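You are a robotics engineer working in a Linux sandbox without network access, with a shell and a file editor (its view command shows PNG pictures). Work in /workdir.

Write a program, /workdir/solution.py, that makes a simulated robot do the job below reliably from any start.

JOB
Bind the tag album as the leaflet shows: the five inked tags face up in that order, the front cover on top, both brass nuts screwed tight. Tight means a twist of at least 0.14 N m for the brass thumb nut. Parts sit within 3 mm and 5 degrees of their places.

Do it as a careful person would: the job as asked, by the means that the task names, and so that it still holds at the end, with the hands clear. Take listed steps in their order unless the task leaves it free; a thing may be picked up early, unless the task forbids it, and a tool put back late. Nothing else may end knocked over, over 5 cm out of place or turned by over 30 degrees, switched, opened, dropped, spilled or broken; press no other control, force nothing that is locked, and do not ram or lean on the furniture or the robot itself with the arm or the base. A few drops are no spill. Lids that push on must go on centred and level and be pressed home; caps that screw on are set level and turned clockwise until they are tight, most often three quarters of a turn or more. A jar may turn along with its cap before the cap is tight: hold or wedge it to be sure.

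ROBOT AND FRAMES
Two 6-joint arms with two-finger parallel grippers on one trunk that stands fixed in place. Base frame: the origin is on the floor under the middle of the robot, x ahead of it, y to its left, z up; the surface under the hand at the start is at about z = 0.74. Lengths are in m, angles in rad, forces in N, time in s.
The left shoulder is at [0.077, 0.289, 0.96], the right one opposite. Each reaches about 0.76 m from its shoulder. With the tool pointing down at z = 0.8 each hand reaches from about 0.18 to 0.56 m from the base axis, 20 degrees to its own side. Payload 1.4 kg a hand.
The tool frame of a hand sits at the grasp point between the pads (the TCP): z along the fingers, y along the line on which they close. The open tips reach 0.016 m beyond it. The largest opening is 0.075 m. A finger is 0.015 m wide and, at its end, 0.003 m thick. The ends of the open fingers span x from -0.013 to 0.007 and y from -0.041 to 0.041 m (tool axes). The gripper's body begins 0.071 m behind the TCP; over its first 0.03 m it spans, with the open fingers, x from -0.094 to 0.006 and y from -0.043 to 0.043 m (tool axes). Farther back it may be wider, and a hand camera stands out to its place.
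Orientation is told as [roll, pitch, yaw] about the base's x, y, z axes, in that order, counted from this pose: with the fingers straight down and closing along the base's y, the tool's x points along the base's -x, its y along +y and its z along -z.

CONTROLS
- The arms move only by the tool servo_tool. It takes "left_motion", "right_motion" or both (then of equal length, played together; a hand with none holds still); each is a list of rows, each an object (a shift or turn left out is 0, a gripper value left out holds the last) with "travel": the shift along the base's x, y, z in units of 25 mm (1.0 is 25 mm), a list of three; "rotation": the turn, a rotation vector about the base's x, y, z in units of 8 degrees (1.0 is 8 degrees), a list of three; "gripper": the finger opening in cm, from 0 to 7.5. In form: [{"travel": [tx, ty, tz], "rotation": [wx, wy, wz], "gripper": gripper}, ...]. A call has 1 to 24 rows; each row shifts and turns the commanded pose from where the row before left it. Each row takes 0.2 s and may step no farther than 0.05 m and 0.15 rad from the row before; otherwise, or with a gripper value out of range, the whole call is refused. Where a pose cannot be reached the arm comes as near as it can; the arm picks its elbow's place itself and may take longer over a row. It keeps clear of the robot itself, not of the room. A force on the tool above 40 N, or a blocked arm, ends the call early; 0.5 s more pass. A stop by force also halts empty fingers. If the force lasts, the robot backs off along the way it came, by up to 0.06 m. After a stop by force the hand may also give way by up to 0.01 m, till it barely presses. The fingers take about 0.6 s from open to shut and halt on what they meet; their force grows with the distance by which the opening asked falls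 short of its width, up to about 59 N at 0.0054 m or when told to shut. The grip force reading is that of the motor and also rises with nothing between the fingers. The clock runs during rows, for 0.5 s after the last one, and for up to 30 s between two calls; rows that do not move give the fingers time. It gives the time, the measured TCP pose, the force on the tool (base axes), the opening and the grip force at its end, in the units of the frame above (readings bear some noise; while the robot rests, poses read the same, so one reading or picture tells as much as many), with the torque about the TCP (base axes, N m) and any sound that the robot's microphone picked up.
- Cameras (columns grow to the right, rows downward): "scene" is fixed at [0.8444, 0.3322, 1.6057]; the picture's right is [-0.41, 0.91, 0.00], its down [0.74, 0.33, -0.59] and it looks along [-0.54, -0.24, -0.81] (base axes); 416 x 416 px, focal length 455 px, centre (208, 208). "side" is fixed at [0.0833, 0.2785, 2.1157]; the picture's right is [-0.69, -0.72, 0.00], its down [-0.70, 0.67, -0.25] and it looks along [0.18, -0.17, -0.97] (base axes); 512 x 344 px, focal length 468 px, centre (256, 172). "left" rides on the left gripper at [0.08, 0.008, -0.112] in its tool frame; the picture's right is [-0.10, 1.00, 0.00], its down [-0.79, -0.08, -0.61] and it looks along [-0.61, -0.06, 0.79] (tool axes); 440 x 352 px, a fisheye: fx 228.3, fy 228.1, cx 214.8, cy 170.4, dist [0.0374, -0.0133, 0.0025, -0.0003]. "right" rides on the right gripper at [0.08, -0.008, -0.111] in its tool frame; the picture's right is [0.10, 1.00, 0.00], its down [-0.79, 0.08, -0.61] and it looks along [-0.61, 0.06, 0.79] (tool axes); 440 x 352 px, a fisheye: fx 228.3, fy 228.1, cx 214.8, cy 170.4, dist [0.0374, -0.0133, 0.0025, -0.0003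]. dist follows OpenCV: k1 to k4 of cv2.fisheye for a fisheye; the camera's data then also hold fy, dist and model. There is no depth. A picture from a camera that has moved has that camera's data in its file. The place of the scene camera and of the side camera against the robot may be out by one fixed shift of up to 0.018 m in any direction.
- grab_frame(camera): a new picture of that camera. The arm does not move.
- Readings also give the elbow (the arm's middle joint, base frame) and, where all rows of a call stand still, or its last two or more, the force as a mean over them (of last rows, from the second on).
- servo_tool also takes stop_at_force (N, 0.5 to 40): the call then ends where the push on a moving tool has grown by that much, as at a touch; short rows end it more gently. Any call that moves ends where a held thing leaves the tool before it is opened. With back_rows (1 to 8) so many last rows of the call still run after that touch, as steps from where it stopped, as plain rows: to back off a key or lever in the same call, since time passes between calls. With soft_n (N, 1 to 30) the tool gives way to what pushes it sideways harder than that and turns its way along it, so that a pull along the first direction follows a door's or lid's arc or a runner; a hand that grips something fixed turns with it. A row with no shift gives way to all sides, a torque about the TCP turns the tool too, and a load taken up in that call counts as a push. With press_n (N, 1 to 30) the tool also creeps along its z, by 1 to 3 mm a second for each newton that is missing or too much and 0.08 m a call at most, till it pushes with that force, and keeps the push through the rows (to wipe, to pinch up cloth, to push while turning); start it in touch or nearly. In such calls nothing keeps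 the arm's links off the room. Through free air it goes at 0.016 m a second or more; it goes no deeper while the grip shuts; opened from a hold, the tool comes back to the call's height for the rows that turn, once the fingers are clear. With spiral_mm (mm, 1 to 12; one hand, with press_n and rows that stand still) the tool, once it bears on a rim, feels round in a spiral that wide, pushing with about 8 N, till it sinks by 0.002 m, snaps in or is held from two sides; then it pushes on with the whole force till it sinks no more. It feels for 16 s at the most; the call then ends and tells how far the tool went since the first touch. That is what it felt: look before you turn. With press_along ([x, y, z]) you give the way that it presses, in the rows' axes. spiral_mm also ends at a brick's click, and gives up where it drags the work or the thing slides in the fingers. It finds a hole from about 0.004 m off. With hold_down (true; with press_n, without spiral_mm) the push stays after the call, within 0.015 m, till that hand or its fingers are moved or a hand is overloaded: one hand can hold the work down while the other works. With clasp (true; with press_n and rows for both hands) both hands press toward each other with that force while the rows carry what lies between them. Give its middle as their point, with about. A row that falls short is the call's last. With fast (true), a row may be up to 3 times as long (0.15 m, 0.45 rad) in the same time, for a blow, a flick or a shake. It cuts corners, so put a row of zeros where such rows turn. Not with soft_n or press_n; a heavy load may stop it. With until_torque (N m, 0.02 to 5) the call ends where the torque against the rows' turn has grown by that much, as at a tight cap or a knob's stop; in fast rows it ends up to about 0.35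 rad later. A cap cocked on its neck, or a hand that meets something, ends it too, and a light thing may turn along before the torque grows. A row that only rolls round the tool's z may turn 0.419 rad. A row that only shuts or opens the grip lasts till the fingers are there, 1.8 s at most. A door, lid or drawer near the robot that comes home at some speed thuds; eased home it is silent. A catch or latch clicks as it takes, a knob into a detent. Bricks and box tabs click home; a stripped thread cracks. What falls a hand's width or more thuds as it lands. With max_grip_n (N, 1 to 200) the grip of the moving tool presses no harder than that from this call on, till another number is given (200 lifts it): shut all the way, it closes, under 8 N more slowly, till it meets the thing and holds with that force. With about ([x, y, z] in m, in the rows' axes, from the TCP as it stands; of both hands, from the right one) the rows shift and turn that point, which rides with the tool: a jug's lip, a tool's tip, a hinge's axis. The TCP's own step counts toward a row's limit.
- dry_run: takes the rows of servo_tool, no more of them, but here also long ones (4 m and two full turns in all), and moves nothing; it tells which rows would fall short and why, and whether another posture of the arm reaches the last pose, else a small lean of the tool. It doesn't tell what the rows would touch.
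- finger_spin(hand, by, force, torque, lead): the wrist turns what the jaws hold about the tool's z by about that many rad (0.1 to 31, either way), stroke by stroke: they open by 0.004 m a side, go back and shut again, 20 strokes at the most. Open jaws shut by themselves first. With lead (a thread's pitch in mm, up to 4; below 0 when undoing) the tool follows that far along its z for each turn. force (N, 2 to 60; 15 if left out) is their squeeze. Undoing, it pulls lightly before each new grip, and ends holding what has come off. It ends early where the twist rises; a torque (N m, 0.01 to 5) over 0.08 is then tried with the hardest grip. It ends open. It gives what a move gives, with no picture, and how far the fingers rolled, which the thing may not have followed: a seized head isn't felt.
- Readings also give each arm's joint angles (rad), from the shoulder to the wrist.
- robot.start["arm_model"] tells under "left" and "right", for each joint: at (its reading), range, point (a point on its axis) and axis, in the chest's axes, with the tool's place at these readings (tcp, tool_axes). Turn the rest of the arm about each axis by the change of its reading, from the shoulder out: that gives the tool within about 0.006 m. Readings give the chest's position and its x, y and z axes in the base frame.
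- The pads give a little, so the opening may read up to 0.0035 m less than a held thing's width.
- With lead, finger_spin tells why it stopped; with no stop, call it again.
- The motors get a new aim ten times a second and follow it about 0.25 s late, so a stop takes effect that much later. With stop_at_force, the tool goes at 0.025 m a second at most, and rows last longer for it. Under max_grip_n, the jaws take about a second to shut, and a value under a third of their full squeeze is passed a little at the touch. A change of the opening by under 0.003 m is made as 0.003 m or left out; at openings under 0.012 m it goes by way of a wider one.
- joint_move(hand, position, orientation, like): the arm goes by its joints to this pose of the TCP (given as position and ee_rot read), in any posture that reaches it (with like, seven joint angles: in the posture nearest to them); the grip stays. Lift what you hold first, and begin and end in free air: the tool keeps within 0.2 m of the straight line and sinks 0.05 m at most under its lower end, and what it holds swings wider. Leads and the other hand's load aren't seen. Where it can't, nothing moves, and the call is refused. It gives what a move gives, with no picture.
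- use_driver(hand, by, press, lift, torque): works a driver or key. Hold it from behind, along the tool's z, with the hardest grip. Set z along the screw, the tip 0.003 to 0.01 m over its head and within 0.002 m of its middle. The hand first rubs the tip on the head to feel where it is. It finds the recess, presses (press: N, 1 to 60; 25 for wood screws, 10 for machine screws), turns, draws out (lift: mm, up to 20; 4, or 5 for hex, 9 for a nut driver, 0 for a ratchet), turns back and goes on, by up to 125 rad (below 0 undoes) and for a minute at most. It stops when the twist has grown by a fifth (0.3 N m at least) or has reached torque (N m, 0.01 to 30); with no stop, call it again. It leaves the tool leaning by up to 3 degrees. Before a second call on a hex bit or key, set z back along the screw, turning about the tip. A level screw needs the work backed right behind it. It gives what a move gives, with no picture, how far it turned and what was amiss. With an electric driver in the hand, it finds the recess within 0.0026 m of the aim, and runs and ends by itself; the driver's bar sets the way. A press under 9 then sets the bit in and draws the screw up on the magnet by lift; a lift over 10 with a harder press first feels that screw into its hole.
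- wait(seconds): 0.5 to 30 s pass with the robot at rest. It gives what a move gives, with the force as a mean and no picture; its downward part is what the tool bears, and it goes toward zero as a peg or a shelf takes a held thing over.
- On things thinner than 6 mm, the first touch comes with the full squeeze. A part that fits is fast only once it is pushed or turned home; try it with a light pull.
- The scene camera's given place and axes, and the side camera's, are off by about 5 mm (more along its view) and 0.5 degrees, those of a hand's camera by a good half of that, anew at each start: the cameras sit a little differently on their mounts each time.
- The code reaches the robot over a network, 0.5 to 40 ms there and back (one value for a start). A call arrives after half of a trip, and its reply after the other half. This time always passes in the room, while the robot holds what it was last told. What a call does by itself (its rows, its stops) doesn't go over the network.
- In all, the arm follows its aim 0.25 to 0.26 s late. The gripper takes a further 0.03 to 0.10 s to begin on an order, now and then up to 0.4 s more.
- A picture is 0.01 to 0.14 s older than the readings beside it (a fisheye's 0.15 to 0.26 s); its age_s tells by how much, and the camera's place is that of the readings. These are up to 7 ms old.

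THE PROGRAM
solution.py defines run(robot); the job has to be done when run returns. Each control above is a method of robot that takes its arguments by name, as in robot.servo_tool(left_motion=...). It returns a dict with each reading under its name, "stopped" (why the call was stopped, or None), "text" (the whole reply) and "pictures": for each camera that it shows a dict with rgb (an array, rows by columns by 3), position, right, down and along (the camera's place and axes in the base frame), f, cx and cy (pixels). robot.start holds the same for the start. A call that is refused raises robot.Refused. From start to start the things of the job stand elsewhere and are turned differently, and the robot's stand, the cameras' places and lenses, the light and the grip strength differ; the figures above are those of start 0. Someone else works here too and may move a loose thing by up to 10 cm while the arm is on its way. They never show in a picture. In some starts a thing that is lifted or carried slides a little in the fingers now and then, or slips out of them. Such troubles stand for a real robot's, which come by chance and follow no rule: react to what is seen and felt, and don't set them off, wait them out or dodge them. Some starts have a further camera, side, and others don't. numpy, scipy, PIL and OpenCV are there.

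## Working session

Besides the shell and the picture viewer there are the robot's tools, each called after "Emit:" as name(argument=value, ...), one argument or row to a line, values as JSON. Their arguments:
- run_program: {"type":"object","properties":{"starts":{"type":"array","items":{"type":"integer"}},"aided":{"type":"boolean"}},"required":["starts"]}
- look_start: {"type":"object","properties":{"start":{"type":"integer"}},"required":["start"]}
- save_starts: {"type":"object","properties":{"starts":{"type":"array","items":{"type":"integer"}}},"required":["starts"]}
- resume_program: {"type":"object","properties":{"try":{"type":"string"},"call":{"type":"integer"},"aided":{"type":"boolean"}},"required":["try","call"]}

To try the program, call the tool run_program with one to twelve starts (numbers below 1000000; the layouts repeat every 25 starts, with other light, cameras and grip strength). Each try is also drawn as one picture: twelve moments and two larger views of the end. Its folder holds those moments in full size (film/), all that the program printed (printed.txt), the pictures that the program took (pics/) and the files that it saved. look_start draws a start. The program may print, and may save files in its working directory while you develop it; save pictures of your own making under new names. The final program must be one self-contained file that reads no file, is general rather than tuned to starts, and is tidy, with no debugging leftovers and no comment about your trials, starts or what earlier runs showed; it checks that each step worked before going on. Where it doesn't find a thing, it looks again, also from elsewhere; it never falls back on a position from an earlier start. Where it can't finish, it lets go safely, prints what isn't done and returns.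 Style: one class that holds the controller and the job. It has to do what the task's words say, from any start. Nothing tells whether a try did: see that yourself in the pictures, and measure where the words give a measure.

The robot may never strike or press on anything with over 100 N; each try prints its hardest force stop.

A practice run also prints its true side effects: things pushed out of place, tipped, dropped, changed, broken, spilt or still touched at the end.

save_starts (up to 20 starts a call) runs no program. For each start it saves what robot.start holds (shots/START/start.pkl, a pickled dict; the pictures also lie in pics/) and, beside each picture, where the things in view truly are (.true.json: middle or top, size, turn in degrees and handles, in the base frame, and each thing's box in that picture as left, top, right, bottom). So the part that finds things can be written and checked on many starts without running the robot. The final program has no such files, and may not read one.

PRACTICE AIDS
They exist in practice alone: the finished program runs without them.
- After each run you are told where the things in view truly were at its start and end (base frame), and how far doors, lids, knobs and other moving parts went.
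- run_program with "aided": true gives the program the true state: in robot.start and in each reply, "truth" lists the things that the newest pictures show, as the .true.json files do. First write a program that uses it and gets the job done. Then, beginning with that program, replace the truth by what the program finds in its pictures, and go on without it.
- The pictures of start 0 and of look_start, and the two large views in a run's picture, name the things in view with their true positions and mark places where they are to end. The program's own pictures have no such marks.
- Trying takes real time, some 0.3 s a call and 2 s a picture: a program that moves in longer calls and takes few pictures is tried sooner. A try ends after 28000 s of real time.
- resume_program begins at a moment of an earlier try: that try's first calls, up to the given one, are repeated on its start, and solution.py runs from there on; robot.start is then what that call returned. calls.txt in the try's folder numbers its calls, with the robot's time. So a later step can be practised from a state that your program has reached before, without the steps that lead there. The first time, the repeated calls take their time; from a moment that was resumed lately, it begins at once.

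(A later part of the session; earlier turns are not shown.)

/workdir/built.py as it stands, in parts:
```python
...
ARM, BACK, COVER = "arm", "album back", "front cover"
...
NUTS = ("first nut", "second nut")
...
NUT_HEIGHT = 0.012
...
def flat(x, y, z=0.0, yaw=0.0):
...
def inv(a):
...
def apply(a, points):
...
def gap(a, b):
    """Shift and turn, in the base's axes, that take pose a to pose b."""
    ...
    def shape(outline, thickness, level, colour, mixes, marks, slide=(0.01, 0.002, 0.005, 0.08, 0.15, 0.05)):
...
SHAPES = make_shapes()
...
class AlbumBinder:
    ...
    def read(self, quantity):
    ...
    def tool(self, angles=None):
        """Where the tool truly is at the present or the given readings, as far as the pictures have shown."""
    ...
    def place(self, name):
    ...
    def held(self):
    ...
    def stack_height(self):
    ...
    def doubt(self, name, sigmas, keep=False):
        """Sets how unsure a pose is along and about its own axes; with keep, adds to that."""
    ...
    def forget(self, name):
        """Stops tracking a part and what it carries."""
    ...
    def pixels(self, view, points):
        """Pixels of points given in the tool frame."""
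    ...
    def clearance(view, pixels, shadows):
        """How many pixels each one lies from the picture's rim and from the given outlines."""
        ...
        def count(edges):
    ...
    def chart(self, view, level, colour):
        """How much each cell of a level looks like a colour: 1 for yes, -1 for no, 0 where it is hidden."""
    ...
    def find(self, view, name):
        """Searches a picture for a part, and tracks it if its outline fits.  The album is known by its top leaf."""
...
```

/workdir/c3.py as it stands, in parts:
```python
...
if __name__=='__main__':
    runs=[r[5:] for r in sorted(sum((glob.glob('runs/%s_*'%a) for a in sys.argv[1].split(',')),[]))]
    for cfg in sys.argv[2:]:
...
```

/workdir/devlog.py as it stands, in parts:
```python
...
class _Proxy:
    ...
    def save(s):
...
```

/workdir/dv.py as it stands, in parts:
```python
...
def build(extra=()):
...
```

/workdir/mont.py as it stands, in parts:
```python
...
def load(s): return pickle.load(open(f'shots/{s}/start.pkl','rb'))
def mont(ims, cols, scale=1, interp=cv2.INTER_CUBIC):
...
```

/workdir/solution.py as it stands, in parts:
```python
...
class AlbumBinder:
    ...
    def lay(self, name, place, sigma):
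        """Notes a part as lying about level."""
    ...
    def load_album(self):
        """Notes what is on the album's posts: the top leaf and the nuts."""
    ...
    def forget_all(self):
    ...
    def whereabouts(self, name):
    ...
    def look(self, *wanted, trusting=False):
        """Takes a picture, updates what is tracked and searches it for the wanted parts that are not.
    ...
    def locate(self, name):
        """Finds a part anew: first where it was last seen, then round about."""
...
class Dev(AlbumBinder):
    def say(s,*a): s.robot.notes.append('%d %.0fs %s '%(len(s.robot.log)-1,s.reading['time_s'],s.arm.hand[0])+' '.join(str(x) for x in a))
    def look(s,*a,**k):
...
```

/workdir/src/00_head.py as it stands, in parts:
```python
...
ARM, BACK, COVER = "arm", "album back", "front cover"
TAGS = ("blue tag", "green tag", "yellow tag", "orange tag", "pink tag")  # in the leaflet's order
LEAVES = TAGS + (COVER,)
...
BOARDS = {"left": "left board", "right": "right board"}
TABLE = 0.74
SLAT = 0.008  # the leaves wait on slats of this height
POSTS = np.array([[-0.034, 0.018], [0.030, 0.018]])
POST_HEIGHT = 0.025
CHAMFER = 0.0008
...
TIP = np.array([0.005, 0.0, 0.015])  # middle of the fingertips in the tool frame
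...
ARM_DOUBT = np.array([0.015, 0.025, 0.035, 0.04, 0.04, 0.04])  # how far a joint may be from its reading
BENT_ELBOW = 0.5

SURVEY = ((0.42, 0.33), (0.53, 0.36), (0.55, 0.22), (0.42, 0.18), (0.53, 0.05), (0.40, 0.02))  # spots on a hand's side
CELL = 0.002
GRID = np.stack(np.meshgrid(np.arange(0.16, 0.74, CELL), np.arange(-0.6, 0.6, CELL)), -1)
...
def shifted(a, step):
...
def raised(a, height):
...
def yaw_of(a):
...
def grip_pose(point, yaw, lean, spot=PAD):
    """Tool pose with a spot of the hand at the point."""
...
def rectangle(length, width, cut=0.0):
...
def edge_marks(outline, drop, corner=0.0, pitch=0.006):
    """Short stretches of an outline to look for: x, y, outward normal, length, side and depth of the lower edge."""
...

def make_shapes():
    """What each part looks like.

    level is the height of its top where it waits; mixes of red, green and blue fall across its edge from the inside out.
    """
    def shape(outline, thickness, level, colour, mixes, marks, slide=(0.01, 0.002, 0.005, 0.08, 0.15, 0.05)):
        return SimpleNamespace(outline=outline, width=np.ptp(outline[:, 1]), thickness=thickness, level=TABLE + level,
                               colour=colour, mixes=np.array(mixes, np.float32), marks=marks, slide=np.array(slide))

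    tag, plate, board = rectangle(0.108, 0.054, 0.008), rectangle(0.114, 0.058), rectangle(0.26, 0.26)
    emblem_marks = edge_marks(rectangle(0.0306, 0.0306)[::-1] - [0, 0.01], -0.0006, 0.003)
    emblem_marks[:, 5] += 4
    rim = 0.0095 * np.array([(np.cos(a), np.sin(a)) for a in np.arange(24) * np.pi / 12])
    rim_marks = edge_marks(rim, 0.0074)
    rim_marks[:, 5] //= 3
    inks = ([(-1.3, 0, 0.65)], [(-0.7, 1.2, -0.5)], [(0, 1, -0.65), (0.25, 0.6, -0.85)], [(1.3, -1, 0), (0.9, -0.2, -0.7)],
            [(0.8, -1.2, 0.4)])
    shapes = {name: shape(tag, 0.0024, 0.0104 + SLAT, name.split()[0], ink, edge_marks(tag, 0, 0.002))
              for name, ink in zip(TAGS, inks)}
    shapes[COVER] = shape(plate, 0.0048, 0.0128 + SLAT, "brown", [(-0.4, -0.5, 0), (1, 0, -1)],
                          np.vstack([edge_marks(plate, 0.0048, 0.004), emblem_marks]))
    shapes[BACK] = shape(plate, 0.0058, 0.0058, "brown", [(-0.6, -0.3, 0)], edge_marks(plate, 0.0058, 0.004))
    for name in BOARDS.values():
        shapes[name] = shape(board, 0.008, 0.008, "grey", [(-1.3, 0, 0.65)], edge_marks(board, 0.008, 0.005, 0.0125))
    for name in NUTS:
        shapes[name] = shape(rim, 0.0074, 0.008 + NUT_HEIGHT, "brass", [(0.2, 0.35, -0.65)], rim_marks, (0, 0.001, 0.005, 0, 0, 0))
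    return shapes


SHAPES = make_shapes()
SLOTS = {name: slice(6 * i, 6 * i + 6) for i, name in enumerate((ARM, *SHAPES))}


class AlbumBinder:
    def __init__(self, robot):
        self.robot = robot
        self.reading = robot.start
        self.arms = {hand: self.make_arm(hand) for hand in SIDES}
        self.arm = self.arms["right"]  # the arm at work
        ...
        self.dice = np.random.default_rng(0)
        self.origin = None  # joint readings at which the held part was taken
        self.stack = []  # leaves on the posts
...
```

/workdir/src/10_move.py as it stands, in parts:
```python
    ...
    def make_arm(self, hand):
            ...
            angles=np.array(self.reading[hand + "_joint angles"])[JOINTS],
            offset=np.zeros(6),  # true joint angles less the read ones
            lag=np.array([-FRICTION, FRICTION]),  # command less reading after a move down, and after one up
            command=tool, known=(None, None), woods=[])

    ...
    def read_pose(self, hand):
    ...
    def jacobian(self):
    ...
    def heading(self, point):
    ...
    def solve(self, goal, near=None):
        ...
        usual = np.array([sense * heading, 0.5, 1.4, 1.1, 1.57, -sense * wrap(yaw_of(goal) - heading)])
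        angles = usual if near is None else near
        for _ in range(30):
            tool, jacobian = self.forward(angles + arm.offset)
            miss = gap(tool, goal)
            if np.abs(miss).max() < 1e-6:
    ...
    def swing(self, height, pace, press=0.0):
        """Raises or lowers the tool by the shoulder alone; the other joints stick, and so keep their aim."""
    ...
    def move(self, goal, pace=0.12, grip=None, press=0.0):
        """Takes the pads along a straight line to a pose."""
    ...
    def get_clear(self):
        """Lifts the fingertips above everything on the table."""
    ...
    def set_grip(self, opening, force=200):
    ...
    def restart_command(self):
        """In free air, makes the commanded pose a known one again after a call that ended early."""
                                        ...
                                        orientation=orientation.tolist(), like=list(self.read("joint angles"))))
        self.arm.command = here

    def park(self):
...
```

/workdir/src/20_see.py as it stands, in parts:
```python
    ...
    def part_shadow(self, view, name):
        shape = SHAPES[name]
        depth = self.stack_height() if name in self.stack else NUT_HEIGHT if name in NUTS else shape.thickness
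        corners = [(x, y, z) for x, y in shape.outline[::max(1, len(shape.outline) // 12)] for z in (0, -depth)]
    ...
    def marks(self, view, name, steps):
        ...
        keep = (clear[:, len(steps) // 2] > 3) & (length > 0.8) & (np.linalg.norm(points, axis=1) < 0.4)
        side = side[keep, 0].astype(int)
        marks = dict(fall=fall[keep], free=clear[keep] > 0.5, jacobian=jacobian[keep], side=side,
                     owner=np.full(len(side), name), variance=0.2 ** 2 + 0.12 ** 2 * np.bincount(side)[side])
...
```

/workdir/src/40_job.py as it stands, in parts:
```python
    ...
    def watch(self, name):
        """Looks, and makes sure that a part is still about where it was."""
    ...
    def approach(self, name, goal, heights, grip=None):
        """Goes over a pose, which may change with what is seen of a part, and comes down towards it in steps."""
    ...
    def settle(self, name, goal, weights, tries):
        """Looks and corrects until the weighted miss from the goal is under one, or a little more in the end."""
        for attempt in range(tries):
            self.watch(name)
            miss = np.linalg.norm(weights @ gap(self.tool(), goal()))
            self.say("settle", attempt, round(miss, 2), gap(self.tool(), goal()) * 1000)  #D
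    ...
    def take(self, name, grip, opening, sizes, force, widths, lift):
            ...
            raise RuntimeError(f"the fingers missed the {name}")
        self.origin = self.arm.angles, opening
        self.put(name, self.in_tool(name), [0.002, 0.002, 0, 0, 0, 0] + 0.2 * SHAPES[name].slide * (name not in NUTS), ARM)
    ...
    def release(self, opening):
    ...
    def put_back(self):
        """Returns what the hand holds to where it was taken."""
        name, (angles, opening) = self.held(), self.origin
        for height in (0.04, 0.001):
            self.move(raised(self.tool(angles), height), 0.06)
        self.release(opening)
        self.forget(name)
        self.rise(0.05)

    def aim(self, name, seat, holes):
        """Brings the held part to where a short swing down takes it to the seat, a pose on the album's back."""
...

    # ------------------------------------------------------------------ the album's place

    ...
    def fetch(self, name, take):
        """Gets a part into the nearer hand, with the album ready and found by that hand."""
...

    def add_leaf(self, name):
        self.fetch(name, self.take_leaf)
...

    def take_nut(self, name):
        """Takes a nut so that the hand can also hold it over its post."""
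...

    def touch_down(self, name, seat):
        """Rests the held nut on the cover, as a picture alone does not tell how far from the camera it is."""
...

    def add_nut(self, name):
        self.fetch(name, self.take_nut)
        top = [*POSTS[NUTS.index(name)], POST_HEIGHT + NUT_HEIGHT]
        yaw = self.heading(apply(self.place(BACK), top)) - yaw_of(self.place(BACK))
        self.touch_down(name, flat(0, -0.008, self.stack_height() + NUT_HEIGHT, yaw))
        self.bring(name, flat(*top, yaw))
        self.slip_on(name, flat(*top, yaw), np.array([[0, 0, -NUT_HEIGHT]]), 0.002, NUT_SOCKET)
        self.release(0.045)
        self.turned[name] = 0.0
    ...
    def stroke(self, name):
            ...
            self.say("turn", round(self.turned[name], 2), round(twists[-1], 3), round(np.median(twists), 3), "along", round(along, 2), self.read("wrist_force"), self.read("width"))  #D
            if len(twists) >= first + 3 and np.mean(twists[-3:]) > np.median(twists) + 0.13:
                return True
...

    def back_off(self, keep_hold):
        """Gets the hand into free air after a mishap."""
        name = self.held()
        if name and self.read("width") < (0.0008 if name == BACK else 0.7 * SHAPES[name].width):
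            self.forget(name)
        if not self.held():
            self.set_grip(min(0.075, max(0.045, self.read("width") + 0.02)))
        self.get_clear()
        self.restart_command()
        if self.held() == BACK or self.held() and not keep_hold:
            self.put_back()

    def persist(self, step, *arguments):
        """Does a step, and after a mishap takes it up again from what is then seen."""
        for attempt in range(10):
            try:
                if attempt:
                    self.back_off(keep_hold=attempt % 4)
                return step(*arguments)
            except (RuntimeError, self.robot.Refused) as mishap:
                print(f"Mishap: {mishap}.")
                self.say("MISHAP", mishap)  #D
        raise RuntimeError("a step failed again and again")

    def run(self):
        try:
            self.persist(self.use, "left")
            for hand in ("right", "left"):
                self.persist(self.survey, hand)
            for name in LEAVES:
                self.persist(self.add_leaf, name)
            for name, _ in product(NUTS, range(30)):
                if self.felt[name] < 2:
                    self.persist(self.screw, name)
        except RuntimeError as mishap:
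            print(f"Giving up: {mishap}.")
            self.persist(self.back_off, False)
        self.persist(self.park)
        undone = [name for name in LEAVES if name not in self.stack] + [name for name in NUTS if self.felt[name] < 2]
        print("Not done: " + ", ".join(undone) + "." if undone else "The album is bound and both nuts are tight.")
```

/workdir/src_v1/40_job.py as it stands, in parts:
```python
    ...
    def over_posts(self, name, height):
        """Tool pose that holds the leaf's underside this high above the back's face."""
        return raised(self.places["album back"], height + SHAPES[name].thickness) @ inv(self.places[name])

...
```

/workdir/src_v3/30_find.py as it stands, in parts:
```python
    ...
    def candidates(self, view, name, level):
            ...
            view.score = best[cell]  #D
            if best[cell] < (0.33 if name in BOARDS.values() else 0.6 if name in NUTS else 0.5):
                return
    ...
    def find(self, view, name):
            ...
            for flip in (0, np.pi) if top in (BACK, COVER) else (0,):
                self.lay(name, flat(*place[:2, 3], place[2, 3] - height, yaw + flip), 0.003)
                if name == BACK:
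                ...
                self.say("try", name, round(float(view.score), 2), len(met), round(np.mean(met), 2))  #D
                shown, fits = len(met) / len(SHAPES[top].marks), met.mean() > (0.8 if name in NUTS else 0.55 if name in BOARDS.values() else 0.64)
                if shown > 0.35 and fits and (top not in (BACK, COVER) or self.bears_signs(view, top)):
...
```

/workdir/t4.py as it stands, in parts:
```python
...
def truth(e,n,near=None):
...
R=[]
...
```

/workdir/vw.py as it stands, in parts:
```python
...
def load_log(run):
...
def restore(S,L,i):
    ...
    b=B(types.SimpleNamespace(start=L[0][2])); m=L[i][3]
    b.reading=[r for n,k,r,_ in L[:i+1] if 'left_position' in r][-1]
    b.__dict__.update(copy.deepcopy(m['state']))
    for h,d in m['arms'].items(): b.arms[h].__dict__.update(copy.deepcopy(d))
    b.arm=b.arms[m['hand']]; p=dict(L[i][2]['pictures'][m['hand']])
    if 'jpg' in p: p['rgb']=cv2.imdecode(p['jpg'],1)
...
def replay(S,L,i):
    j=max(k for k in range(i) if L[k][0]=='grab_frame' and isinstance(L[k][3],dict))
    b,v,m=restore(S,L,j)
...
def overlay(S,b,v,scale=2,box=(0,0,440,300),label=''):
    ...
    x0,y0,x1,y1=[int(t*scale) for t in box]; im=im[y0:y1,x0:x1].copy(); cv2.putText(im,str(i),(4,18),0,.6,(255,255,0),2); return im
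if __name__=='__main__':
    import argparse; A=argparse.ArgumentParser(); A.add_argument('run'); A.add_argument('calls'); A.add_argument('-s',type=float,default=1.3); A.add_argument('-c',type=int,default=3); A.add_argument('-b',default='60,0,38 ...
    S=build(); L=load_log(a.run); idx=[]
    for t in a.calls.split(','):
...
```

View /workdir/v/a.png

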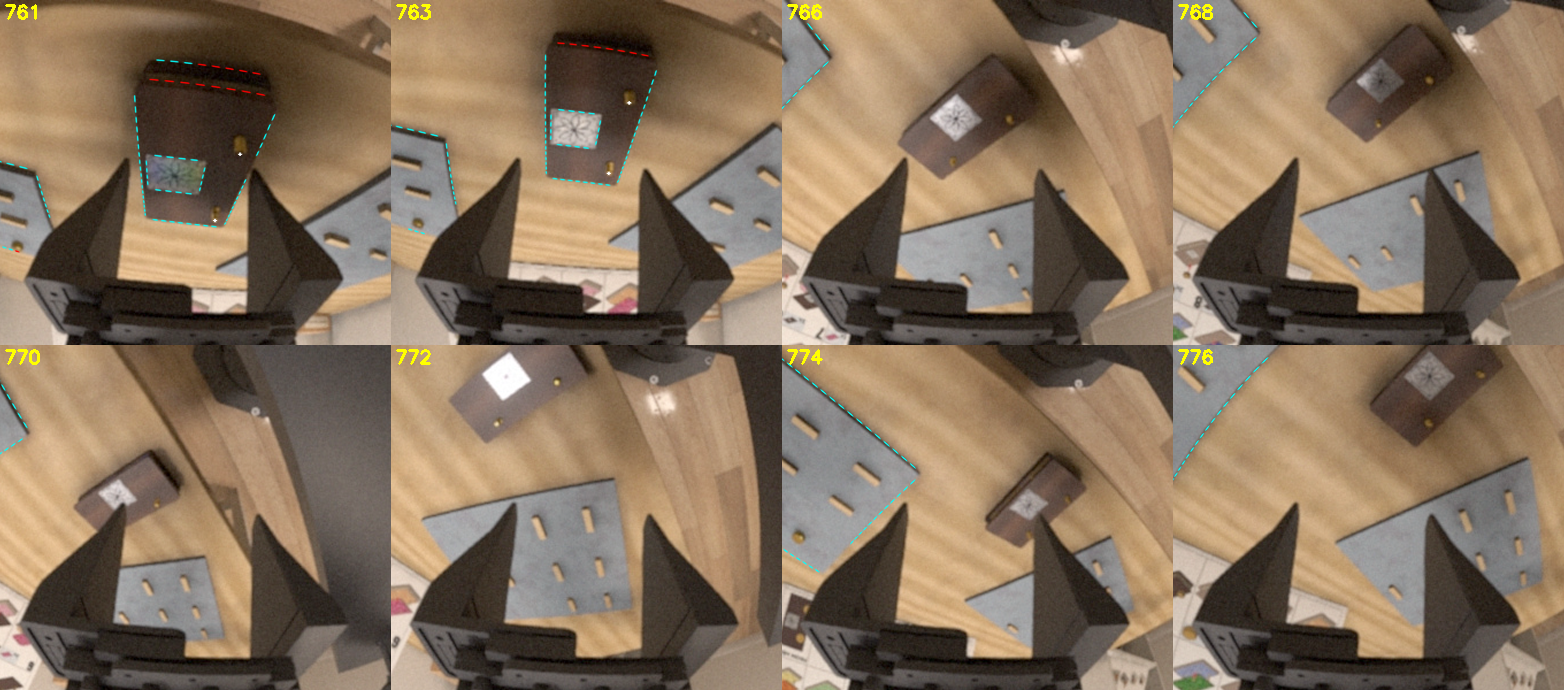

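```bash
cd /workdir; python - <<'E'
def sub(f,a,b,n=1):
    s=open(f).read(); assert s.count(a)>=1,(f,a); open(f,'w').write(s.replace(a,b) if n==0 else s.replace(a,b,n))
s=open('src/40_job.py').read()
a=s.index('    def touch_down('); b=s.index('    def add_nut(')
s=s[:a]+s[b:]
s=s.replace('''        self.touch_down(name, flat(0, -0.008, self.stack_height() + NUT_HEIGHT, yaw))\n''','')
open('src/40_job.py','w').write(s)
E
cat > f1.py <<'E'
"""finds the album anew in logged frames; f1.py runs stacksizes cfg..."""
from vw import *
from multiprocessing import Pool
S=build()
exec(open('t4.py').read().split('R=[]')[0].split('S=build()')[1])
def work(args):
    run,sizes,cfg=args; exec(cfg,globals()); L=load_log(run); R=[]; last=None
    for i,e in enumerate(L):
        if e[0]!='grab_frame' or not isinstance(e[3],dict) or len(e[3]['state']['stack']) not in sizes: continue
        T=truth(e,S.BACK)
        if T is None or [t for t in e[2]['truth'] if t['name']=='album back'][0]['centre'][2]>.7556: continue
        p=np.array(e[2]['pictures'][e[3]['hand']]['position'])
        if last is not None and np.linalg.norm(p-last)<.03: continue
        last=p; b,v,m=restore(S,L,i); b.say=lambda *a:None
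        if b.held() in (S.BACK,*S.LEAVES): continue
        top=truth(e,b.stack[-1]) if b.stack else T
        if top is None or np.linalg.norm(top[:2,3]-T[:2,3])>.003: continue
        px=b.pixels(v,S.apply(S.inv(b.tool())@T,np.c_[S.SHAPES[S.BACK].outline,np.zeros(4)+b.stack_height()]))
        d=np.linalg.norm(T[:3,3]-p)
        if (b.clearance(v,px,v.gripper)>0).sum()<4 or d>.33: continue
        b.forget(S.BACK); b.hints[S.BACK]=T; b.doubt(S.ARM,S.ARM_DOUBT/3,keep=True); b.find(v,S.BACK)
        R.append((run,i,d,S.gap(T,b.place(S.BACK)) if S.BACK in b.places else None, {k:round(x.mean(),2) for k,x in v.edges.items() if len(x)}))
    return R
if __name__=='__main__':
    runs=[r[5:] for r in sorted(sum((glob.glob('runs/%s_*'%a) for a in sys.argv[1].split(',')),[]))]
    for cfg in sys.argv[3:]:
        with Pool(2) as p: R=sum(p.map(work,[(r,eval(sys.argv[2]),cfg) for r in runs],1),[])
        print('##',cfg[:100])
        for run in runs:
            X=[r for r in R if r[0]==run]
            if X: print(run,len(X),'missed',[r[1] for r in X if r[3] is None][:14],sum(r[3] is None for r in X),'wrong',[(r[1],(r[3][[0,1,5]]*1000).round().tolist()) for r in X if r[3] is not None and (np.linalg.norm(r[3][:2])>.02 or abs(r[3][5])>.08)][:5])
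E
export OMP_NUM_THREADS=1; time python f1.py 023,024,025 "(6,)" pass
```

```text
## pass
023_start7 16 missed [295, 348, 364] 3 wrong []
024_start0 25 missed [486, 522, 567, 617, 640, 644, 802, 804, 806, 810, 814, 828, 832, 854] 18 wrong [(900, [-23.0, 2.0, -28.0])]
024_start1 41 missed [401, 556, 572, 599, 771, 811, 816, 824, 829, 844, 852, 861, 869, 874] 28 wrong [(426, [-28.0, -11.0, -41.0]), (804, [-29.0, -16.0, -48.0]), (807, [-27.0, -19.0, -64.0]), (837, [-27.0, -18.0, -86.0])]
025_start1 8 missed [] 0 wrong []
025_start13 36 missed [766, 768, 774, 794, 816, 818, 820, 844, 846, 864, 898, 900, 904, 918] 29 wrong [(812, [-4.0, -21.0, -78.0]), (838, [-6.0, -24.0, -80.0]), (884, [-3.0, -31.0, -79.0]), (1004, [22.0, -60.0, -95.0])]
025_start5 6 missed [722, 731] 2 wrong []
real	0m35.293s
user	1m2.201s
sys	0m1.058s
```

```bash
cd /workdir; python - <<'E'
def sub(f,a,b,n=1):
    s=open(f).read(); assert s.count(a)>=1,(f,a); open(f,'w').write(s.replace(a,b) if n==0 else s.replace(a,b,n))
sub('src/20_see.py','depth = self.stack_height() if name in self.stack else NUT_HEIGHT if name in NUTS else shape.thickness','depth = NUT_HEIGHT if name in NUTS else shape.thickness')
sub('src/20_see.py','''        side = side[keep, 0].astype(int)
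''','''        if name == COVER and name in self.carriers:  # its lower edges do not stand out against the album
            keep &= ~facing | (drop[:, 0] < 0)
        side = side[keep, 0].astype(int)
''')
E
cat > f2.py <<'E'
from f1 import *
ims=[]
for a in sys.argv[1:]:
    run,calls=a.split(':'); L=load_log(run)
    for i in map(int,calls.split(',')):
        b,v,m=restore(S,L,i); T=truth(L[i],S.BACK); print(run,i); b.forget(S.BACK); b.hints[S.BACK]=T; b.doubt(S.ARM,S.ARM_DOUBT/3,keep=True)
        fit=b.fit; E=[]
        def f(view,name):
            e=fit(view,name); E.append((e,dict(view.strips))); return e
        b.fit=f; b.find(v,S.BACK)
        if E: v.edges,v.strips=E[-1] if S.BACK in b.places else E[0]
        c=b.pixels(v,S.apply(S.inv(b.tool()),T[:3,3])); c=np.clip(c,[90,80],[350,270])
        ims.append(overlay(S,b,v,1.6,(c[0]//1-90,c[1]//1-80,c[0]//1+90,c[1]//1+80),i)[:254,:286])
        ch=b.chart(v,S.SHAPES[S.BACK].level+b.stack_height(),S.SHAPES[b.stack[-1] if b.stack else S.BACK].colour); k=np.round((T[:2,3]-[.16,-.6])/S.CELL).astype(int)
        ch=np.pad(ch,50)[k[1]:k[1]+100,k[0]:k[0]+100]; ims.append(cv2.resize(np.dstack([(ch*127+128).astype(np.uint8)]*3),(286,254),interpolation=0))
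save('v/a.png',mont(ims,6))
E
export OMP_NUM_THREADS=1; python f1.py 023,024,025 "(6,)" pass; python f2.py 024_start1:401,556,811,426 024_start0:486,802 025_start13:766,768,794 023_start7:295,348 025_start5:722
```

```text
## pass
023_start7 16 missed [364] 1 wrong []
024_start0 25 missed [486, 522, 567, 617, 802, 804, 806, 810, 814, 828, 832, 854, 856, 858] 16 wrong [(900, [-23.0, 4.0, -18.0])]
024_start1 41 missed [556, 572, 599, 811, 816, 824, 829, 844, 852, 861, 869, 874, 887, 900] 26 wrong [(426, [-28.0, -10.0, -42.0]), (804, [-29.0, -16.0, -54.0]), (807, [-27.0, -19.0, -64.0]), (837, [-26.0, -18.0, -85.0])]
025_start1 8 missed [] 0 wrong []
025_start13 36 missed [768, 774, 816, 904, 922, 926, 930, 948, 956, 982] 10 wrong [(766, [-3.0, -21.0, -61.0]), (794, [-3.0, -23.0, -14.0]), (812, [-4.0, -21.0, -79.0]), (818, [-3.0, -27.0, -28.0]), (820, [-3.0, -29.0, -22.0])]
025_start5 6 missed [722] 1 wrong []
024_start1 401
   try album back 0.65 42 1.0
   signs 16
024_start1 556
024_start1 811
024_start1 426
   try album back 0.69 42 1.0
   signs 27
024_start0 486
024_start0 802
   try album back 0.59 49 0.47
   try album back 0.59 43 0.53
025_start13 766
   try album back 0.54 40 0.98
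   signs 16
025_start13 768
025_start13 794
   try album back 0.52 50 0.8
   signs 16
023_start7 295
   try album back 0.51 29 1.0
   signs 16
023_start7 348
   try album back 0.58 45 0.98
   signs 26
025_start5 722
```

View /workdir/v/a.png

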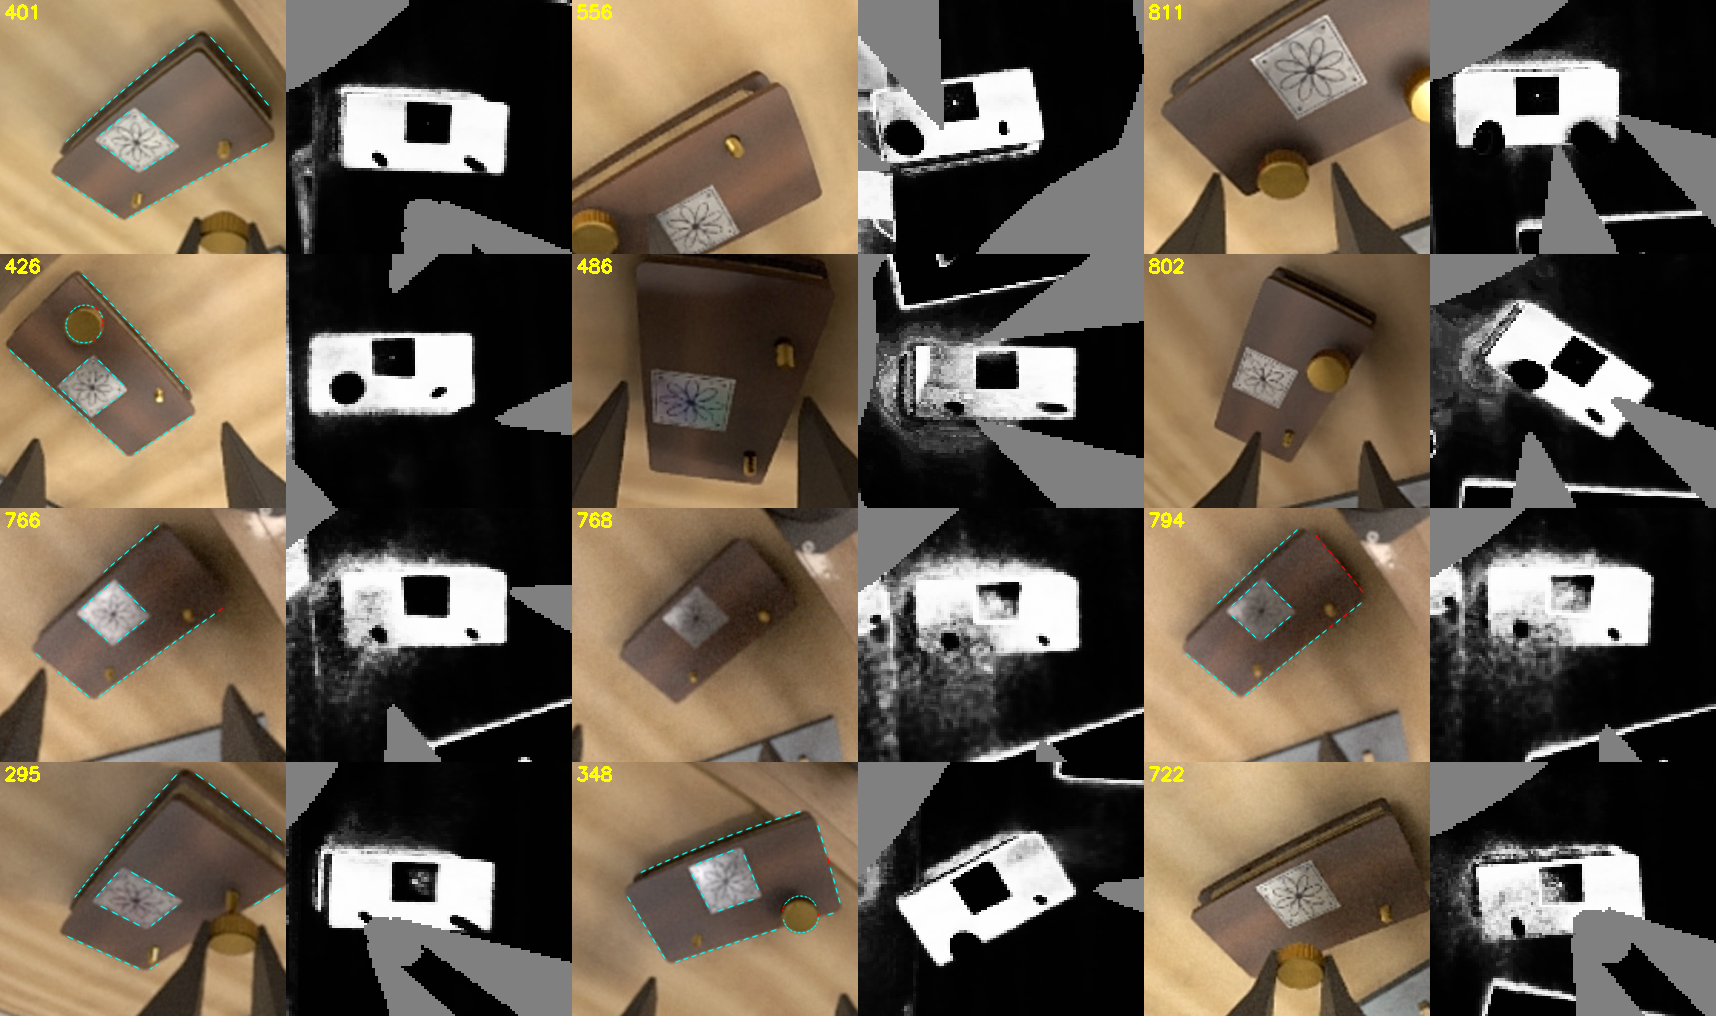

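```bash
cd /workdir; python - <<'E'
def sub(f,a,b,n=1):
    s=open(f).read(); assert s.count(a)>=1,(f,a); open(f,'w').write(s.replace(a,b) if n==0 else s.replace(a,b,n))
s=open('src/00_head.py').read()
a=s.index('def make_shapes():'); b=s.index('SHAPES = make_shapes()')
s=s[:a]+'''def make_shapes():
    """What each part looks like.

    level is the height of its top where it waits.  mixes of red, green and blue fall across its edge from the inside
    out.  It counts as found with a likeness of colour and outline, and a support of its marks by edges, above these.
    slide is how it may shift in the fingers.
    """
    def shape(outline, thickness, level, colour, mixes, marks, likeness=0.5, support=0.64,
              slide=(0.01, 0.002, 0.005, 0.08, 0.15, 0.05)):
        return SimpleNamespace(outline=outline, width=np.ptp(outline[:, 1]), thickness=thickness, level=TABLE + level,
                               colour=colour, mixes=np.array(mixes, np.float32), marks=marks, likeness=likeness,
                               support=support, slide=np.array(slide))

    tag, plate, board = rectangle(0.108, 0.054, 0.008), rectangle(0.114, 0.058), rectangle(0.26, 0.26)
    emblem_marks = edge_marks(rectangle(0.0306, 0.0306)[::-1] - [0, 0.01], -0.0006, 0.003)
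    emblem_marks[:, 5] += 4
    rim = 0.0095 * np.array([(np.cos(a), np.sin(a)) for a in np.arange(24) * np.pi / 12])
    rim_marks = edge_marks(rim, 0.0074)
    rim_marks[:, 5] //= 3
    inks = ([(-1.3, 0, 0.65)], [(-0.7, 1.2, -0.5)], [(0, 1, -0.65), (0.25, 0.6, -0.85)],
            [(1.3, -1, 0), (0.9, -0.2, -0.7)], [(0.8, -1.2, 0.4)])
    shapes = {name: shape(tag, 0.0024, 0.0104 + SLAT, name.split()[0], ink, edge_marks(tag, 0, 0.002))
              for name, ink in zip(TAGS, inks)}
    shapes[COVER] = shape(plate, 0.0048, 0.0128 + SLAT, "brown", [(-0.4, -0.5, 0), (1, 0, -1)],
                          np.vstack([edge_marks(plate, 0.0048, 0.004), emblem_marks]), likeness=0.33)
    shapes[BACK] = shape(plate, 0.0058, 0.0058, "brown", [(-0.6, -0.3, 0)], edge_marks(plate, 0.0058, 0.004))
    for name in BOARDS.values():
        shapes[name] = shape(board, 0.008, 0.008, "grey", [(-1.3, 0, 0.65)], edge_marks(board, 0.008, 0.005, 0.0125),
                             likeness=0.33, support=0.55)
    for name in NUTS:
        shapes[name] = shape(rim, 0.0074, 0.008 + NUT_HEIGHT, "brass", [(0.2, 0.35, -0.65)], rim_marks,
                             likeness=0.6, support=0.8, slide=(0, 0.001, 0.005, 0, 0, 0))
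    return shapes


'''+s[b:]
open('src/00_head.py','w').write(s)
sub('src/30_find.py','if best[cell] < (0.33 if name in BOARDS.values() else 0.6 if name in NUTS else 0.5):','if best[cell] < shape.likeness:')
sub('src/30_find.py','''met.mean() > (0.8 if name in NUTS else 0.55 if name in BOARDS.values() else 0.64)''','met.mean() > SHAPES[top].support')
sub('src/30_find.py','yaw + flip), 0.003)','yaw + flip), 0.003 + height / 8)')
sub('f1.py','np.linalg.norm(r[3][:2])>.02 or abs(r[3][5])>.08','np.linalg.norm(r[3][:2])>.04 or abs(r[3][5])>.12')
E
export OMP_NUM_THREADS=1; python f1.py 023,024,025 "(6,)" pass;  python f1.py 023,024,025 "(0,1,2,3,4,5)" pass
```

```text
## pass
023_start7 16 missed [364] 1 wrong []
024_start0 25 missed [] 0 wrong []
024_start1 41 missed [599] 1 wrong []
025_start1 8 missed [] 0 wrong []
025_start13 36 missed [] 0 wrong [(918, [8.0, -38.0, -130.0]), (922, [12.0, -38.0, -131.0]), (924, [7.0, -43.0, -118.0]), (926, [8.0, -46.0, -85.0]), (930, [12.0, -37.0, -154.0])]
025_start5 6 missed [] 0 wrong []
## pass
023_start0 8 missed [] 0 wrong []
023_start13 27 missed [] 0 wrong []
023_start5 21 missed [153, 155, 157, 159, 185, 187, 191, 208, 210, 220, 224, 239, 251, 253] 14 wrong []
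023_start7 6 missed [] 0 wrong []
024_start0 31 missed [191, 193, 195, 226, 228, 230, 267, 269, 271, 493, 495, 497, 528, 530] 22 wrong []
024_start1 18 missed [268, 270, 274] 3 wrong []
024_start13 31 missed [96, 98, 100, 135, 137, 139, 149, 151, 163, 165, 175, 177, 181, 183] 21 wrong []
024_start2 39 missed [99, 101, 103, 113, 115, 117, 125, 127, 129, 137, 139, 141, 151, 153] 17 wrong [(165, [11.0, -42.0, 46.0]), (205, [30.0, -26.0, -60.0])]
024_start3 22 missed [245, 247, 251, 265, 269, 282, 285, 287, 289, 291, 301, 303, 305, 324] 16 wrong []
024_start5 68 missed [116, 118, 120, 157, 180, 182, 220, 222, 272, 274, 312, 314, 319, 352] 18 wrong [(133, [-10.0, 7.0, 126.0])]
024_start7 33 missed [236, 238, 252, 254, 256, 264, 266, 268, 276, 278, 280, 288, 290, 292] 26 wrong []
024_start9 61 missed [98, 102, 104, 106, 108, 126, 137, 139, 142, 144, 148, 166, 177, 179] 59 wrong []
025_start1 15 missed [] 0 wrong []
025_start13 15 missed [] 0 wrong []
025_start5 8 missed [] 0 wrong []
```

```bash
cd /workdir; cat > o1.py <<'E'
from vw import *
import collections
for run in sorted(sum((glob.glob('runs/%s*'%a) for a in sys.argv[1:]),[])):
    L=pickle.load(open(run+'/log.pkl','rb')); k=0
    for i,(n,a,r,m) in enumerate(L):
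        if n=='servo_tool' and ('out of reach' in r['text'] or r['stopped']):
            h='left' if 'left_motion' in a else 'right'; k+=1
            prev=[x[2] for x in L[:i] if 'left_position' in x[2]][-1]
            tgt=np.array(prev[h+'_position'])+sum(np.array(x['travel']) for x in a[h+'_motion'])*.025
            if k<=3: print(run[5:],i,h,np.round(prev[h+'_position'],2),'->',tgt.round(2),'at',np.round(r[h+'_position'],2),np.round(r[h+'_ee_rot'],2),r['stopped'],[l[:150] for l in r['text'].split('\n') if 'reach' in l])
E
python o1.py 021 022 023 024 025 | cut -c1-300 | head -24; cat runs/024_start3/printed.txt | tail -12 | cut -c1-200
```

```text
023_start5 145 left [ 0.38 -0.05  0.78] -> [ 0.38 -0.05  0.78] at [ 0.38 -0.05  0.77] [-0.   -0.28 -0.17] stopped in row 6 (left hand): the held thing left the tool; the commanded pose is now the measured one []
023_start5 146 left [ 0.38 -0.05  0.77] -> [ 0.38 -0.05  0.84] at [ 0.38 -0.05  0.81] [-0.   -0.28 -0.17] stopped in row 4 (left hand): the held thing left the tool; the commanded pose is now the measured one []
023_start5 164 right [ 0.38 -0.05  0.77] -> [ 0.38 -0.05  0.81] at [ 0.38 -0.05  0.8 ] [ 0.17 -0.29 -0.19] stopped in row 3 (right hand): the held thing left the tool; the commanded pose is now the measured one []
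024_start0 185 left [ 0.37 -0.02  0.78] -> [ 0.37 -0.02  0.78] at [ 0.37 -0.02  0.77] [ 0.03 -0.36  0.04] stopped in row 9 (left hand): the held thing left the tool; the commanded pose is now the measured one []
024_start0 207 right [0.33 0.08 0.86] -> [0.18 0.06 0.86] at [0.21 0.07 0.86] [-0.03 -0.16  0.89] None ["right hand out of reach, approached as far as the arm can: row 8 (row 8: the arm would meet the robot's body; short by 0.007 m and 0.017 rad)"]
024_start0 213 right [0.33 0.08 0.86] -> [0.18 0.06 0.86] at [0.21 0.07 0.86] [-0.03 -0.16  0.89] None ["right hand out of reach, approached as far as the arm can: row 8 (row 8: the arm would meet the robot's body; short by 0.006 m and 0.0 rad)"]
024_start3 317 left [ 0.3  -0.09  0.85] -> [ 0.14 -0.06  0.85] at [ 0.21 -0.08  0.86] [ 0.04 -0.22 -0.92] None ["left hand out of reach, approached as far as the arm can: row 5 (row 5: the arm would meet the robot's body; short by 0.011 m and 0.017 rad)"]
024_start3 340 left [ 0.3  -0.09  0.85] -> [ 0.15 -0.06  0.85] at [ 0.21 -0.07  0.86] [ 0.04 -0.21 -0.84] None ["left hand out of reach, approached as far as the arm can: row 5 (row 5: the arm would meet the robot's body; short by 0.006 m and 0.017 rad)"]
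024_start3 346 left [ 0.3  -0.09  0.86] -> [ 0.15 -0.06  0.85] at [ 0.21 -0.07  0.86] [ 0.04 -0.21 -0.84] None ["left hand out of reach, approached as far as the arm can: row 5 (row 5: the arm would meet the robot's body; short by 0.016 m and 0.035 rad)"]
024_start5 109 left [ 0.39 -0.06  0.78] -> [ 0.39 -0.06  0.78] at [ 0.39 -0.06  0.77] [-0.04 -0.32 -0.18] stopped in row 10 (left hand): the held thing left the tool; the commanded pose is now the measured one []
024_start7 259 right [ 0.42 -0.1   0.77] -> [ 0.42 -0.1   0.77] at [ 0.42 -0.1   0.77] [ 0.02 -0.33 -0.04] stopped in row 3 (right hand): the held thing left the tool; the commanded pose is now the measured one []
    guarded(robot,lambda p:Dev(p).run())
                           ~~~~~~~~~~^^
  File "solution.py", line 1178, in run
    self.persist(self.back_off, False)
    ~~~~~~~~~~~~^^^^^^^^^^^^^^^^^^^^^^
  File "solution.py", line 1210, in persist
    s.say('==',step.__name__,*a); return AlbumBinder.persist(s,step,*a)
                                         ~~~~~~~~~~~~~~~~~~~^^^^^^^^^^^
  File "solution.py", line 1164, in persist
    raise RuntimeError("a step failed again and again")
RuntimeError: a step failed again and again
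calls 353 pictures 159 cpu 40
```

```bash
cd /workdir; python - <<'E'
def sub(f,a,b,n=1):
    s=open(f).read(); assert s.count(a)>=1,(f,a); open(f,'w').write(s.replace(a,b) if n==0 else s.replace(a,b,n))
sub('src/10_move.py','''        angles = usual if near is None else near
''','''        angles = usual if near is None else near
        if np.linalg.norm(goal[:2, 3]) < TRUNK:
            return None
''')
sub('src/00_head.py','BENT_ELBOW = 0.5\n','BENT_ELBOW = 0.5\nTRUNK = 0.255  # the tool keeps this far from the base axis\n')
J='src/40_job.py'
sub(J,'''        for attempt in range(tries):
            self.watch(name)
''','''        start = self.tool()
        for attempt in range(tries):
            self.watch(name)
            if np.linalg.norm(gap(start, goal())[:3]) > 0.03:
                break
''')
sub(J,'self.origin = self.arm.angles, opening','self.origin = SimpleNamespace(name=name, angles=self.arm.angles, opening=opening)')
sub(J,'''        name, (angles, opening) = self.held(), self.origin
        for height in (0.04, 0.001):
            self.move(raised(self.tool(angles), height), 0.06)
        self.release(opening)
        self.forget(name)
''','''        for height in (0.04, 0.001):
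            self.move(raised(self.tool(self.origin.angles), height), 0.06)
        self.release(self.origin.opening)
        self.forget(self.origin.name)
''')
s=open(J).read()
a=s.index('    def aim('); b=s.index('    # ------------------------------------------------------------------ the album\'s place')
s=s[:a]+'''    # ------------------------------------------------------------------ onto the posts

    def posts_for(self, name):
        return POSTS if name in LEAVES else POSTS[[NUTS.index(name)]]

    def holes(self, name):
        """The lower ends of a part's holes, in its own frame."""
        return np.c_[POSTS, [-SHAPES[name].thickness] * 2] if name in LEAVES else np.array([[0, 0, -NUT_HEIGHT]])

    def heights(self, name):
        """How far the held part's holes are above the posts' tops."""
        return apply(inv(self.place(BACK)) @ self.place(name), self.holes(name))[:, 2] - (POST_HEIGHT - CHAMFER)

    def feel(self, name):
        """Looks after a move in touch, in which the held part and the album may both have shifted."""
        self.doubt(name, 0.12 * SHAPES[name].slide, keep=True)
        self.doubt(BACK, [0.001, 0.001, 0, 0, 0, 0.015], keep=True)
        self.look(trusting=True)

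    def aim(self, name, seat):
        """Brings the held part to where a short swing down takes it to the seat, a pose on the album's back."""
        def goal():
            return self.place(BACK) @ seat @ inv(self.places[name])

        shoulder = self.jacobian()[:, 1] / self.jacobian()[2, 1]
        rows = [*np.eye(6)[3:] / [[0.04], [0.04], [0.2]]]
        for hole in apply(self.place(BACK) @ seat, self.holes(name)):
            motion = np.c_[np.eye(3), np.cross(np.eye(3), hole - goal()[:3, 3]).T]
            slope = motion @ shoulder
            rows += [*(motion[:2] - np.outer(slope[:2] / slope[2], motion[2])) / 0.0008, motion[2] / 0.003]
        self.move(shifted(goal(), shoulder * 0.006), 0.03)
        self.settle(BACK, lambda: shifted(goal(), shoulder * 0.006), np.array(rows), 20)

    def lower(self, name, entry, depth):
        """Lowers the held part, pushing harder where it sticks.

        It swings down until its holes are past the posts' tops by entry, and then goes straight on to depth.
        """
        in_hand, stalls = apply(self.places[name], self.holes(name)), 0
        for attempt in range(12):
            before = self.heights(name)
            slide = np.linalg.norm(apply(self.places[name], self.holes(name)) - in_hand, axis=1).max()
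            self.say("lower", attempt, (np.c_[apply(inv(self.place(BACK)) @ self.place(name), self.holes(name))[:, :2] - self.posts_for(name), before] * 1000).ravel(), round(slide * 1000, 1), stalls, self.read("wrist_force"))  #D
            entered = before.max() < -entry
            if entered and before.min() < 0.002 - depth or stalls > 3 or slide > 0.004 and not entered:
                return
            if entered:
                self.move(raised(self.tool(), -min(before.min() + depth, 0.01)), 0.015, press=0.2 + 1.5 * stalls)
            else:
                self.swing(-before.max() - 0.005, 0.01, press=0.2 + 1.5 * stalls)
            self.feel(name)
            stalls = stalls + 1 if self.heights(name).max() > before.max() - 0.0015 else 0

    def leaf_goes_on(self, name):
        depth = POST_HEIGHT - self.stack_height() - 0.006
        self.lower(name, 0.0035, depth)
        return self.heights(name).max() < -min(depth - 0.003, 0.008)

    def nut_goes_on(self, name):
        """Sets the held nut on its post; in doubt a light pull tells, as the album comes up with a nut that is on."""
        self.lower(name, 0.0016, 0.003)
        before = self.heights(name)[0]
        if before < -0.0016:
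            return True
        self.swing(0.006, 0.01)
        self.doubt(ARM, ARM_DOUBT / 6, keep=True)
        rise = self.read_pose(self.arm.hand)[2, 3]  #D
        self.feel(name)
        self.say("pull", round(before * 1000, 1), self.heights(name) * 1000)  #D
        if self.heights(name)[0] > before + 0.0015:
            return False
        self.swing(-0.008, 0.01, press=1.0)
        return True

    def slip_on(self, name, seat, goes_on):
        """Puts the held part over the posts; after a miss it aims a little to one side or another.

        seat is its pose on the album's back as its holes meet the posts' tops.
        """
        self.doubt(BACK, [0.002, 0.002, 0, 0, 0, 0.02], keep=True)
        self.approach(BACK, lambda: self.place(BACK) @ seat @ inv(self.places[name]), (0.04, 0.016))
        for dx, dy in ((0, 0), (0, 0), (0.0012, 0), (-0.0012, 0), (0, 0.0012), (0, -0.0012)):
            self.aim(name, flat(dx, dy) @ seat)
            if goes_on(name):
                return
            self.rise(0.012 - min(self.heights(name).min(), 0))
        self.rise(0.03)
        self.put_back()
        raise RuntimeError(f"the {name} does not go onto the posts")

'''+s[b:]
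a=s.index('    def add_leaf('); b=s.index('    def take_nut(')
s=s[:a]+'''    def covers_album(self, name):
        """Whether a leaf that has left the fingers lies on the album and hides what was on top."""
        album = self.whereabouts(BACK)
        self.locate(name)
        place = self.place(name)
        if album is None or np.linalg.norm(gap(album, place) * [1, 1, 0, 0, 0, 0.1]) > 0.04:
            return False
        view = self.look()
        chart = self.chart(view, SHAPES[BACK].level + self.stack_height(), SHAPES[[BACK, *self.stack][-1]].colour)
        beyond = (np.abs(apply(inv(place), np.dstack([GRID, GRID[..., :1] * 0 + place[2, 3]]))[..., :2])
                  - SHAPES[name].outline.max(0)).max(2)
        self.say("covers", ((chart > 0) & (beyond > 0.006) & (beyond < 0.03)).sum())  #D
        return ((chart > 0) & (beyond > 0.006) & (beyond < 0.03)).sum() < 60

    def lies_flat(self, name):
        """Looks whether the leaf last put on lies flat and square on the album."""
        self.doubt(name, [0.0015, 0.0015, 0.004, 0.08, 0.04, 0.03])
        self.look()
        self.get_clear()
        view = self.look()
        if name not in self.places or view.edges[name].mean() < 0.55:
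            raise RuntimeError(f"the {name} is not on the album")
        miss = gap(flat(0, 0, self.stack_height()), self.places[name])
        self.say("seated", name, round(view.edges[name].mean(), 2), miss * 1000)  #D
        return (np.abs(miss) < [0.003, 0.003, 0.004, 0.09, 0.06, 0.07]).all()

    def press_down(self):
        """Pushes a leaf that hangs on the posts down with the shut fingertips between them."""
        def goal():
            spot = apply(self.place(BACK), [*POSTS.mean(0), self.stack_height()])
            return grip_pose(spot, yaw_of(self.place(BACK)), 0.35, TIP)

        self.approach(BACK, goal, (0.06, 0.035), 0.0)
        self.move(goal(), 0.02, press=1.0)
        self.rise(0.04)
        self.set_grip(0.07)

    def add_leaf(self, name):
        if self.held() or self.origin.name != name or not self.covers_album(name):
            self.fetch(name, self.take_leaf)
            self.slip_on(name, flat(0, 0, POST_HEIGHT - CHAMFER + SHAPES[name].thickness), self.leaf_goes_on)
            self.release(0.07)
        self.lay(BACK, flat(*self.place(name)[:2, 3], SHAPES[BACK].level, yaw_of(self.place(name))), 0.002)
        self.stack.append(name)
        try:
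            self.load_album()
            if not self.lies_flat(name):
                self.press_down()
                self.load_album()
                if not self.lies_flat(name):
                    raise RuntimeError(f"the {name} does not lie flat on the album")
        except RuntimeError:
            self.stack.pop()
            self.forget(BACK)
            raise
        self.load_album()

'''+s[b:]
a=s.index('        top = [*POSTS[NUTS.index(name)], POST_HEIGHT + NUT_HEIGHT]'); b=s.index('        self.release(0.045)')
s=s[:a]+'''        top = [*POSTS[NUTS.index(name)], POST_HEIGHT - CHAMFER + NUT_HEIGHT]
        yaw = self.heading(apply(self.place(BACK), top)) - yaw_of(self.place(BACK))
        self.slip_on(name, flat(*top, yaw), self.nut_goes_on)
'''+s[b:]
s=s.replace("if len(twists) >= first + 3 and np.mean(twists[-3:]) > np.median(twists) + 0.13:","if near and len(twists) >= first + 3 and np.mean(twists[-3:]) > np.median(twists) + 0.13:")
a=s.index('    def back_off(')
s=s[:a]+'''    def back_off(self, keep_hold):
        """Gets the hand into free air after a mishap."""
        name = self.held()
        if name and self.read("width") < (0.0008 if name == BACK else 0.7 * SHAPES[name].width):
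            self.forget(name)
        if not self.held():
            self.set_grip(min(0.075, max(0.045, self.read("width") + 0.02)))
        self.get_clear()
        self.restart_command()
        if self.held() == BACK or self.held() and not keep_hold:
            self.put_back()
        if not self.held():
            self.forget_all()
            self.arm.offset = self.arm.usual_offset

    def persist(self, step, *arguments):
        """Does a step, and after a mishap takes it up again from what is then seen; tells whether it got done."""
        for attempt in range(10):
            try:
                if attempt:
                    self.back_off(keep_hold=attempt % 3)
                step(*arguments)
                self.arm.usual_offset = self.arm.offset
                return True
            except (RuntimeError, self.robot.Refused) as mishap:
                print(f"Mishap: {mishap}.")
                self.say("MISHAP", mishap)  #D
        return False

    def steps(self):
        yield self.use, "left"
        yield from ((self.survey, hand) for hand in ("right", "left"))
        yield from ((self.add_leaf, name) for name in LEAVES)
        yield from ((self.screw, name) for name, _ in product(NUTS, range(30)) if self.felt[name] < 2)

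    def run(self):
        if not all(self.persist(*step) for step in self.steps()):
            self.persist(self.back_off, False)
        self.persist(self.park)
        undone = [name for name in LEAVES if name not in self.stack] + [name for name in NUTS if self.felt[name] < 2]
        print("Not done: " + ", ".join(undone) + "." if undone else "The album is bound and both nuts are tight.")
'''
open(J,'w').write(s)
sub('src/10_move.py','''            offset=np.zeros(6),  # true joint angles less the read ones
''','''            offset=np.zeros(6),  # true joint angles less the read ones
            usual_offset=np.zeros(6),  # the same at the end of the last step that went well
''')
sub('src/00_head.py','''self.origin = None  # joint readings at which the held part was taken''','''self.origin = SimpleNamespace(name=None)  # which part was taken last, and how''')
sub('src/10_move.py','''        self.arm.command = here
''','''        self.arm.command = here
''')
E
grep -n "restart_command" -A8 src/10_move.py | head -20; python mk.py full.py; python -c "import ast;ast.parse(open('solution.py').read())"; python -m pyflakes solution.py 2>/dev/null | head; grep -h "found no way" runs/024_*/printed.txt | sort | uniq -c | cut -c1-250
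```

```text
180:    def restart_command(self):
181-        """In free air, makes the commanded pose a known one again after a call that ended early."""
182-        here = self.read_pose(self.arm.hand)
183-        orientation = Rotation.from_matrix(here[:3, :3] @ tool_axes().T).as_euler("xyz")
184-        self.note(self.robot.joint_move(hand=self.arm.hand, position=here[:3, 3].tolist(),
185-                                        orientation=orientation.tolist(), like=list(self.read("joint angles"))))
186-        self.arm.command = here
187-
188-    def park(self):
     13 Mishap: it found no way there; nothing moved.
```

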